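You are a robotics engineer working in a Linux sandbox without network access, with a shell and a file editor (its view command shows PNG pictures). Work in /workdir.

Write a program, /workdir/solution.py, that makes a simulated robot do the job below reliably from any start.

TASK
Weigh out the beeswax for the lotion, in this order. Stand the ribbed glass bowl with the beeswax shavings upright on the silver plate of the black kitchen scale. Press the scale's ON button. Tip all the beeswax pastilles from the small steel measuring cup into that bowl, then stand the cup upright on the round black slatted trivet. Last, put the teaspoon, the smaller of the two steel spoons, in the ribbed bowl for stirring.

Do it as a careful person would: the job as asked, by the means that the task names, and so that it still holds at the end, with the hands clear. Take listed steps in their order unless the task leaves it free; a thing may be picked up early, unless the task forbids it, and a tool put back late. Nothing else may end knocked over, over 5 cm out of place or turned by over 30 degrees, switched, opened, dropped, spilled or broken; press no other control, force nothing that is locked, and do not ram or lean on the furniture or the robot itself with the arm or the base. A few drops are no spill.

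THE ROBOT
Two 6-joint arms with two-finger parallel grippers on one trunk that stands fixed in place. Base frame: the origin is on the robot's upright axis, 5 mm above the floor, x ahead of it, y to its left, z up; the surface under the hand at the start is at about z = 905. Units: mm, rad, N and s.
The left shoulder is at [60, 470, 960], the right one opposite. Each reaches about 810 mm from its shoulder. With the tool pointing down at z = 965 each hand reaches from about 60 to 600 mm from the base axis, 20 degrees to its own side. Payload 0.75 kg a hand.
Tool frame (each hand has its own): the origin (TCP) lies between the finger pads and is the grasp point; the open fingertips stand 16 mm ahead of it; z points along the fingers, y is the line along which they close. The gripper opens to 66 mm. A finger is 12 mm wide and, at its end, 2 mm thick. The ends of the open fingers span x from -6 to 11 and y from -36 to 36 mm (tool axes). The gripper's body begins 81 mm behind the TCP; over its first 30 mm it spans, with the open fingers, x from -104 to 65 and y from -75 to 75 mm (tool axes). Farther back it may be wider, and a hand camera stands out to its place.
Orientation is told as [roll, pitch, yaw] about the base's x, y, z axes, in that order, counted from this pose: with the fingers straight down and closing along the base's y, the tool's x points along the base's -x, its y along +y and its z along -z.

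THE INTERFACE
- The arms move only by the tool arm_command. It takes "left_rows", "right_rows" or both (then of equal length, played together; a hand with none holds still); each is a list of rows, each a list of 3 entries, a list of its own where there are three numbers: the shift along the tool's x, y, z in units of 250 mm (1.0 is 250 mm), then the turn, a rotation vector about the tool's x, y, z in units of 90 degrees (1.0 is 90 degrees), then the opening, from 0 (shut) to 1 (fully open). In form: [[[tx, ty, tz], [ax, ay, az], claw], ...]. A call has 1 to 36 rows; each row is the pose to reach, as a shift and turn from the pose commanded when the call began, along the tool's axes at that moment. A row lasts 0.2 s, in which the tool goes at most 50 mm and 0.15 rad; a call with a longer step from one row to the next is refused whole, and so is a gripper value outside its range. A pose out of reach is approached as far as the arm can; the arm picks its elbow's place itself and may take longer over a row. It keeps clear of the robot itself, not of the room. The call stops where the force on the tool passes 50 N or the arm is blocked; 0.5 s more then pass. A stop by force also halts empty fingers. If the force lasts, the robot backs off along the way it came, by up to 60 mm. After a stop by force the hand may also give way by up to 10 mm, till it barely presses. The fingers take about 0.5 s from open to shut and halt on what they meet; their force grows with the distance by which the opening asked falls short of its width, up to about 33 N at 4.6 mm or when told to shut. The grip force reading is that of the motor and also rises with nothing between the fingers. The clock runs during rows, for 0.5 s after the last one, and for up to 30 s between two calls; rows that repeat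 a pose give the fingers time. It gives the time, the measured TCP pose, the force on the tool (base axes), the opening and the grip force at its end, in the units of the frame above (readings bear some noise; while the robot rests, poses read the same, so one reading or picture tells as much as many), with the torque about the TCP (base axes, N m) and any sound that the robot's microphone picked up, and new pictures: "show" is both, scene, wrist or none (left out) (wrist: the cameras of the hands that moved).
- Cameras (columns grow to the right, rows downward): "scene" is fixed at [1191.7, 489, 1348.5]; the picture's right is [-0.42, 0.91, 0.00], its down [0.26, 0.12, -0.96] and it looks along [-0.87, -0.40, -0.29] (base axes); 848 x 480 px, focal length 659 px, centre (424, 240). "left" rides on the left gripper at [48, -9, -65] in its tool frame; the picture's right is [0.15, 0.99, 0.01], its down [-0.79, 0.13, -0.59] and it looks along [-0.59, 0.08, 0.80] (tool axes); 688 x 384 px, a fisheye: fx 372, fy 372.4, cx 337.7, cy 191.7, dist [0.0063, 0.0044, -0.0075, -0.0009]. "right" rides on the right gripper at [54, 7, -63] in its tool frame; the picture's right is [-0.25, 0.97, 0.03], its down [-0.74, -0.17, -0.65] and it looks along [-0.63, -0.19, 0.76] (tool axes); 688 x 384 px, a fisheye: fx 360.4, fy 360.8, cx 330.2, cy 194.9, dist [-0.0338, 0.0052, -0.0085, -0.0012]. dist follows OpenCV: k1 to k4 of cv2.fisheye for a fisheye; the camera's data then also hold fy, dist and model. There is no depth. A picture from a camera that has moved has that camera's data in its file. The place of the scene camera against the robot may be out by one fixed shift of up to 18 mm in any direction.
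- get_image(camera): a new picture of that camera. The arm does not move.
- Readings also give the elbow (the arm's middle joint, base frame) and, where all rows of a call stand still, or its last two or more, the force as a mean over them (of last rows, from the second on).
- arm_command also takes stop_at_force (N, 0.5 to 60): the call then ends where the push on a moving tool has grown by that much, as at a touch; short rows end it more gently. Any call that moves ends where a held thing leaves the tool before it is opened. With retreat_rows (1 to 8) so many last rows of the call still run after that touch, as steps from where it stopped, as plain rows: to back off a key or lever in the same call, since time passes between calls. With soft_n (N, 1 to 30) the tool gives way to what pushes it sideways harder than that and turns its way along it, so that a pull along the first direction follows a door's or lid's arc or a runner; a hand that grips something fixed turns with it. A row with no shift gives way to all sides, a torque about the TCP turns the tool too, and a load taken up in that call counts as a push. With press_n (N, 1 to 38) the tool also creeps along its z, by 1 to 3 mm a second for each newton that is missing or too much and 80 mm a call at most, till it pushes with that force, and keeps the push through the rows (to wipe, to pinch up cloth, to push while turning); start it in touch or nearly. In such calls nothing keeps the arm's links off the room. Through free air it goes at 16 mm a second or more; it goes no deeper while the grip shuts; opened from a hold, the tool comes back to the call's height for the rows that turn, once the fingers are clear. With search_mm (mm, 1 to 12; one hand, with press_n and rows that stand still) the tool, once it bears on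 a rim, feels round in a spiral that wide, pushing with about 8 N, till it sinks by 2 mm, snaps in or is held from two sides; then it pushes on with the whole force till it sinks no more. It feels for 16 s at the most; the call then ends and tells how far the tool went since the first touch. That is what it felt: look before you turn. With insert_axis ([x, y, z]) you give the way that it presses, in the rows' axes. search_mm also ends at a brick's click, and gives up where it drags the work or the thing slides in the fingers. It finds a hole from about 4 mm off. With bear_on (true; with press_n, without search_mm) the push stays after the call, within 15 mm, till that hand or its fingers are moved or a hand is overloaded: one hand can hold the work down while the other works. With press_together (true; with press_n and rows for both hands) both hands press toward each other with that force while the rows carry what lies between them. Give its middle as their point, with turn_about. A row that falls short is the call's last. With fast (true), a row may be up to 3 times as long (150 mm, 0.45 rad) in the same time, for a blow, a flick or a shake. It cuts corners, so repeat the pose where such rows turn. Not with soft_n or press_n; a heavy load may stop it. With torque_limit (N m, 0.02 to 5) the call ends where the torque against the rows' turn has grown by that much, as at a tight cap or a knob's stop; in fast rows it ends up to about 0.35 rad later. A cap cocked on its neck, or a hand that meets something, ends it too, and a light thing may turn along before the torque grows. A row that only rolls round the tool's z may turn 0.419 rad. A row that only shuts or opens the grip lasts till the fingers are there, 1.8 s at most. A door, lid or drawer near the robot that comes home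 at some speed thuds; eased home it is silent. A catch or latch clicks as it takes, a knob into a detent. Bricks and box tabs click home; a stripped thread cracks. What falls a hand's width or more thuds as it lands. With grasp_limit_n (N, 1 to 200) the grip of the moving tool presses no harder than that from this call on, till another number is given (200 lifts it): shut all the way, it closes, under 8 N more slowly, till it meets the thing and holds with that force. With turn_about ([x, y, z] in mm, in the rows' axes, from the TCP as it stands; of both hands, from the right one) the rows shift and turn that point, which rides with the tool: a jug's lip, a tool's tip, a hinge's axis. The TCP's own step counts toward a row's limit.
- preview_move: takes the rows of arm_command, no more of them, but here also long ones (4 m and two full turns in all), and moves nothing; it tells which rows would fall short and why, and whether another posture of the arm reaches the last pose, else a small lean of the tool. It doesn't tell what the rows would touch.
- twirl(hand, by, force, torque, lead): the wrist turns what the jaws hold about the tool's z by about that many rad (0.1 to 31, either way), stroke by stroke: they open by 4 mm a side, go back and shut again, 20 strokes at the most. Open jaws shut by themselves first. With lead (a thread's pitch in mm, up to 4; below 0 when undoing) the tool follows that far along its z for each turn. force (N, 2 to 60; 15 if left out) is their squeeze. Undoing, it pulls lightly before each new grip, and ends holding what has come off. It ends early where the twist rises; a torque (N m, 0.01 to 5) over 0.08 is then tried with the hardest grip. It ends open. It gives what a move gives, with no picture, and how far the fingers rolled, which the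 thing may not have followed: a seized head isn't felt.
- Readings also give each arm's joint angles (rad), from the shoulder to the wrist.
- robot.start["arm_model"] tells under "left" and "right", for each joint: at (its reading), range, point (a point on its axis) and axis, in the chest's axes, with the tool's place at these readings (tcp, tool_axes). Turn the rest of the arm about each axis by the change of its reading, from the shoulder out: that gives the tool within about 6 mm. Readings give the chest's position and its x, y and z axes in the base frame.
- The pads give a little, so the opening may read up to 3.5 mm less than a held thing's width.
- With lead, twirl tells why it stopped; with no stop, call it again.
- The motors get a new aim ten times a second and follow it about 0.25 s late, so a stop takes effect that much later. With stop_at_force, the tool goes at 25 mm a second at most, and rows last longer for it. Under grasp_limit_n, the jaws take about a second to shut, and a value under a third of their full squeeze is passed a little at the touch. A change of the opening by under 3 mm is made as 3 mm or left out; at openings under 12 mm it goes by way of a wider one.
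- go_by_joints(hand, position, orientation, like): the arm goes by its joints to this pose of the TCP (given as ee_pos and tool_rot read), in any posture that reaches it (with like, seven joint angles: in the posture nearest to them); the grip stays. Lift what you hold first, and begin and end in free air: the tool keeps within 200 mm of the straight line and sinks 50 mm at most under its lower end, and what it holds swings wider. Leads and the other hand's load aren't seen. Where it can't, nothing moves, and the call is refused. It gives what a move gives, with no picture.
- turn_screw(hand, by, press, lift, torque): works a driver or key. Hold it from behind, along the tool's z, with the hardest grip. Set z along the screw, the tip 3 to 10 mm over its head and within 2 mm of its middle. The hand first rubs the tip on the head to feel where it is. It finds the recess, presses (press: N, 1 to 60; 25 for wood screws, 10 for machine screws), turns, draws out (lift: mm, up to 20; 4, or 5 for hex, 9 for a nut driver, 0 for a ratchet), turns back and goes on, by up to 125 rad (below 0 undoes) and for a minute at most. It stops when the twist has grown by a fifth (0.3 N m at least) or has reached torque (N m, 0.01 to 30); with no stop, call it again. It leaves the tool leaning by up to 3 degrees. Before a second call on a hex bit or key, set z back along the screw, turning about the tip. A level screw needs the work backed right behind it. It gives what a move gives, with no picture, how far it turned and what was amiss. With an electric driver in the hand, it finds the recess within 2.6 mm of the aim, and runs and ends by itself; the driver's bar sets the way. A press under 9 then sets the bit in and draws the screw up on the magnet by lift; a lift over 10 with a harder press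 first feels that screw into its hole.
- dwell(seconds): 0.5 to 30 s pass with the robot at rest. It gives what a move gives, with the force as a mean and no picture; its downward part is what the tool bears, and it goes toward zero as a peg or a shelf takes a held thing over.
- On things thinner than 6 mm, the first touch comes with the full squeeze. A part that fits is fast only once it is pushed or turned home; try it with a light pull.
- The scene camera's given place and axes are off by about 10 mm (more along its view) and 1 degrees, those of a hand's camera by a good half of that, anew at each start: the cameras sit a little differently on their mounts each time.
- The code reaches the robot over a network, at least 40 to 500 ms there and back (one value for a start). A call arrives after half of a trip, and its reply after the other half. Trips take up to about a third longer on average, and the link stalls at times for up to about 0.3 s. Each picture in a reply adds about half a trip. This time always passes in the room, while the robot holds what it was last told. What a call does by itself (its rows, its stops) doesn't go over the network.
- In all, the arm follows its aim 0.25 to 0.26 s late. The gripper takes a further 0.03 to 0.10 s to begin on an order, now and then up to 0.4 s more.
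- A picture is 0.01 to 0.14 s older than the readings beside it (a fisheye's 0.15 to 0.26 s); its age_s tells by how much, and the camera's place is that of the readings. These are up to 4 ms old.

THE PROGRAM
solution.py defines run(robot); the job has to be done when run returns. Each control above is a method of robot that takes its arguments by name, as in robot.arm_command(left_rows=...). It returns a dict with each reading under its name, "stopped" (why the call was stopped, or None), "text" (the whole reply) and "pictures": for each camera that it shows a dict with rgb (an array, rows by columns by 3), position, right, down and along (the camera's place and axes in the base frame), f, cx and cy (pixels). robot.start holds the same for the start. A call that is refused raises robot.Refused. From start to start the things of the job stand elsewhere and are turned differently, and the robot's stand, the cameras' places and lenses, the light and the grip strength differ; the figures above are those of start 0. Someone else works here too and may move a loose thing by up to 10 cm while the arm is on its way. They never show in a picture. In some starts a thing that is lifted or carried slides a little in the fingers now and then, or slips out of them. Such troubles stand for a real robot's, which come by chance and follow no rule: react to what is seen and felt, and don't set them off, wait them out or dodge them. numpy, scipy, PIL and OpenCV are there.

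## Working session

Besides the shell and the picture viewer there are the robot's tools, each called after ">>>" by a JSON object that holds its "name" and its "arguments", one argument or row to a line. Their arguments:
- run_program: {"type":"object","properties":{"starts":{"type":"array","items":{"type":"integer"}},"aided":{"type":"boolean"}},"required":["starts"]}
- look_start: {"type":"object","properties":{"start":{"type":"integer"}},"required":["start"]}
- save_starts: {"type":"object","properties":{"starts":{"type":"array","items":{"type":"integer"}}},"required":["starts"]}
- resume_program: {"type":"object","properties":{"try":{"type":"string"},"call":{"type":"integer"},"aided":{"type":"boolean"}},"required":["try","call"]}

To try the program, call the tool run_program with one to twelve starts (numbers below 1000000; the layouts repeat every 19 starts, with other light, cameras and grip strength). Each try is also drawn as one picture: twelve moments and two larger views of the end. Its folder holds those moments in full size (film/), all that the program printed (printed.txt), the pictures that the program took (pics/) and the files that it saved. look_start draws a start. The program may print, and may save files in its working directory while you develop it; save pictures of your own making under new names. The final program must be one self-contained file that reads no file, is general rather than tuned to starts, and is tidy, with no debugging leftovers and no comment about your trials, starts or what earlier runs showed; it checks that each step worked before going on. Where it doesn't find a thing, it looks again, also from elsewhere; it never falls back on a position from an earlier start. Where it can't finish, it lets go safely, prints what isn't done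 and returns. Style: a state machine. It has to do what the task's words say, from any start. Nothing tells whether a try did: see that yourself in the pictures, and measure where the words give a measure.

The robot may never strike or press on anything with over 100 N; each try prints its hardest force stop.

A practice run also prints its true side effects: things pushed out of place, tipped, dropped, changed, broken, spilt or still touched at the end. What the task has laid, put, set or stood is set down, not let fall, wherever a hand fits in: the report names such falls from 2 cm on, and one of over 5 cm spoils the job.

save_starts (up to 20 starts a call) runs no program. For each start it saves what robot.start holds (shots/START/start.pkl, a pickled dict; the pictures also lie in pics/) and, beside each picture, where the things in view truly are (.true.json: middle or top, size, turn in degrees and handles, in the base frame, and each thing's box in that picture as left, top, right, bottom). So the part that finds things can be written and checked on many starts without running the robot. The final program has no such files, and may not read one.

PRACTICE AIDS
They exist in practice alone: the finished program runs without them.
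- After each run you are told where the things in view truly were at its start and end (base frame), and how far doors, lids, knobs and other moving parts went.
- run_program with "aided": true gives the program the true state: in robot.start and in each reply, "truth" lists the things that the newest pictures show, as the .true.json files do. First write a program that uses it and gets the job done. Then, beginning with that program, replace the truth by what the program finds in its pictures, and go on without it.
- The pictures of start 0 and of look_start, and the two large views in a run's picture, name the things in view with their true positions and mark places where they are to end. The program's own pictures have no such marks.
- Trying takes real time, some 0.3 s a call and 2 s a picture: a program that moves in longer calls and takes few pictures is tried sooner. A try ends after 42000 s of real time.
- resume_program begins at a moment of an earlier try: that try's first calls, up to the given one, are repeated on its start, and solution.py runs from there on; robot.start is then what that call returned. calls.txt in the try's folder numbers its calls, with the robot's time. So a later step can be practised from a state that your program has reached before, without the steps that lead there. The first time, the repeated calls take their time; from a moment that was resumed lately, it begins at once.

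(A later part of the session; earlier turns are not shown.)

View /workdir/view/m.png

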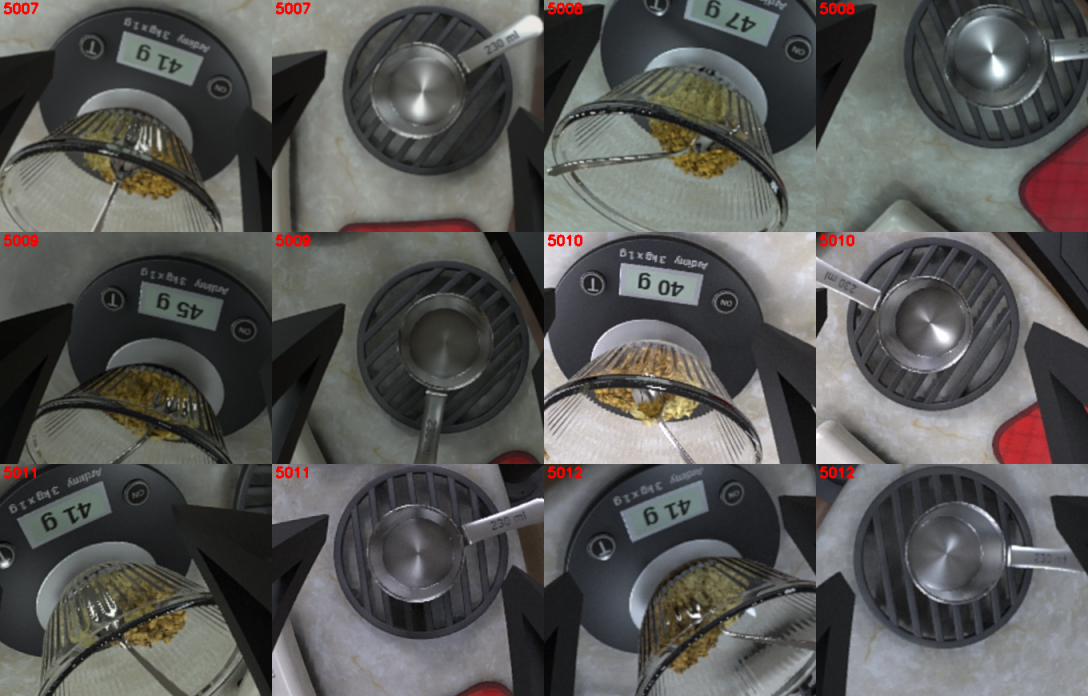

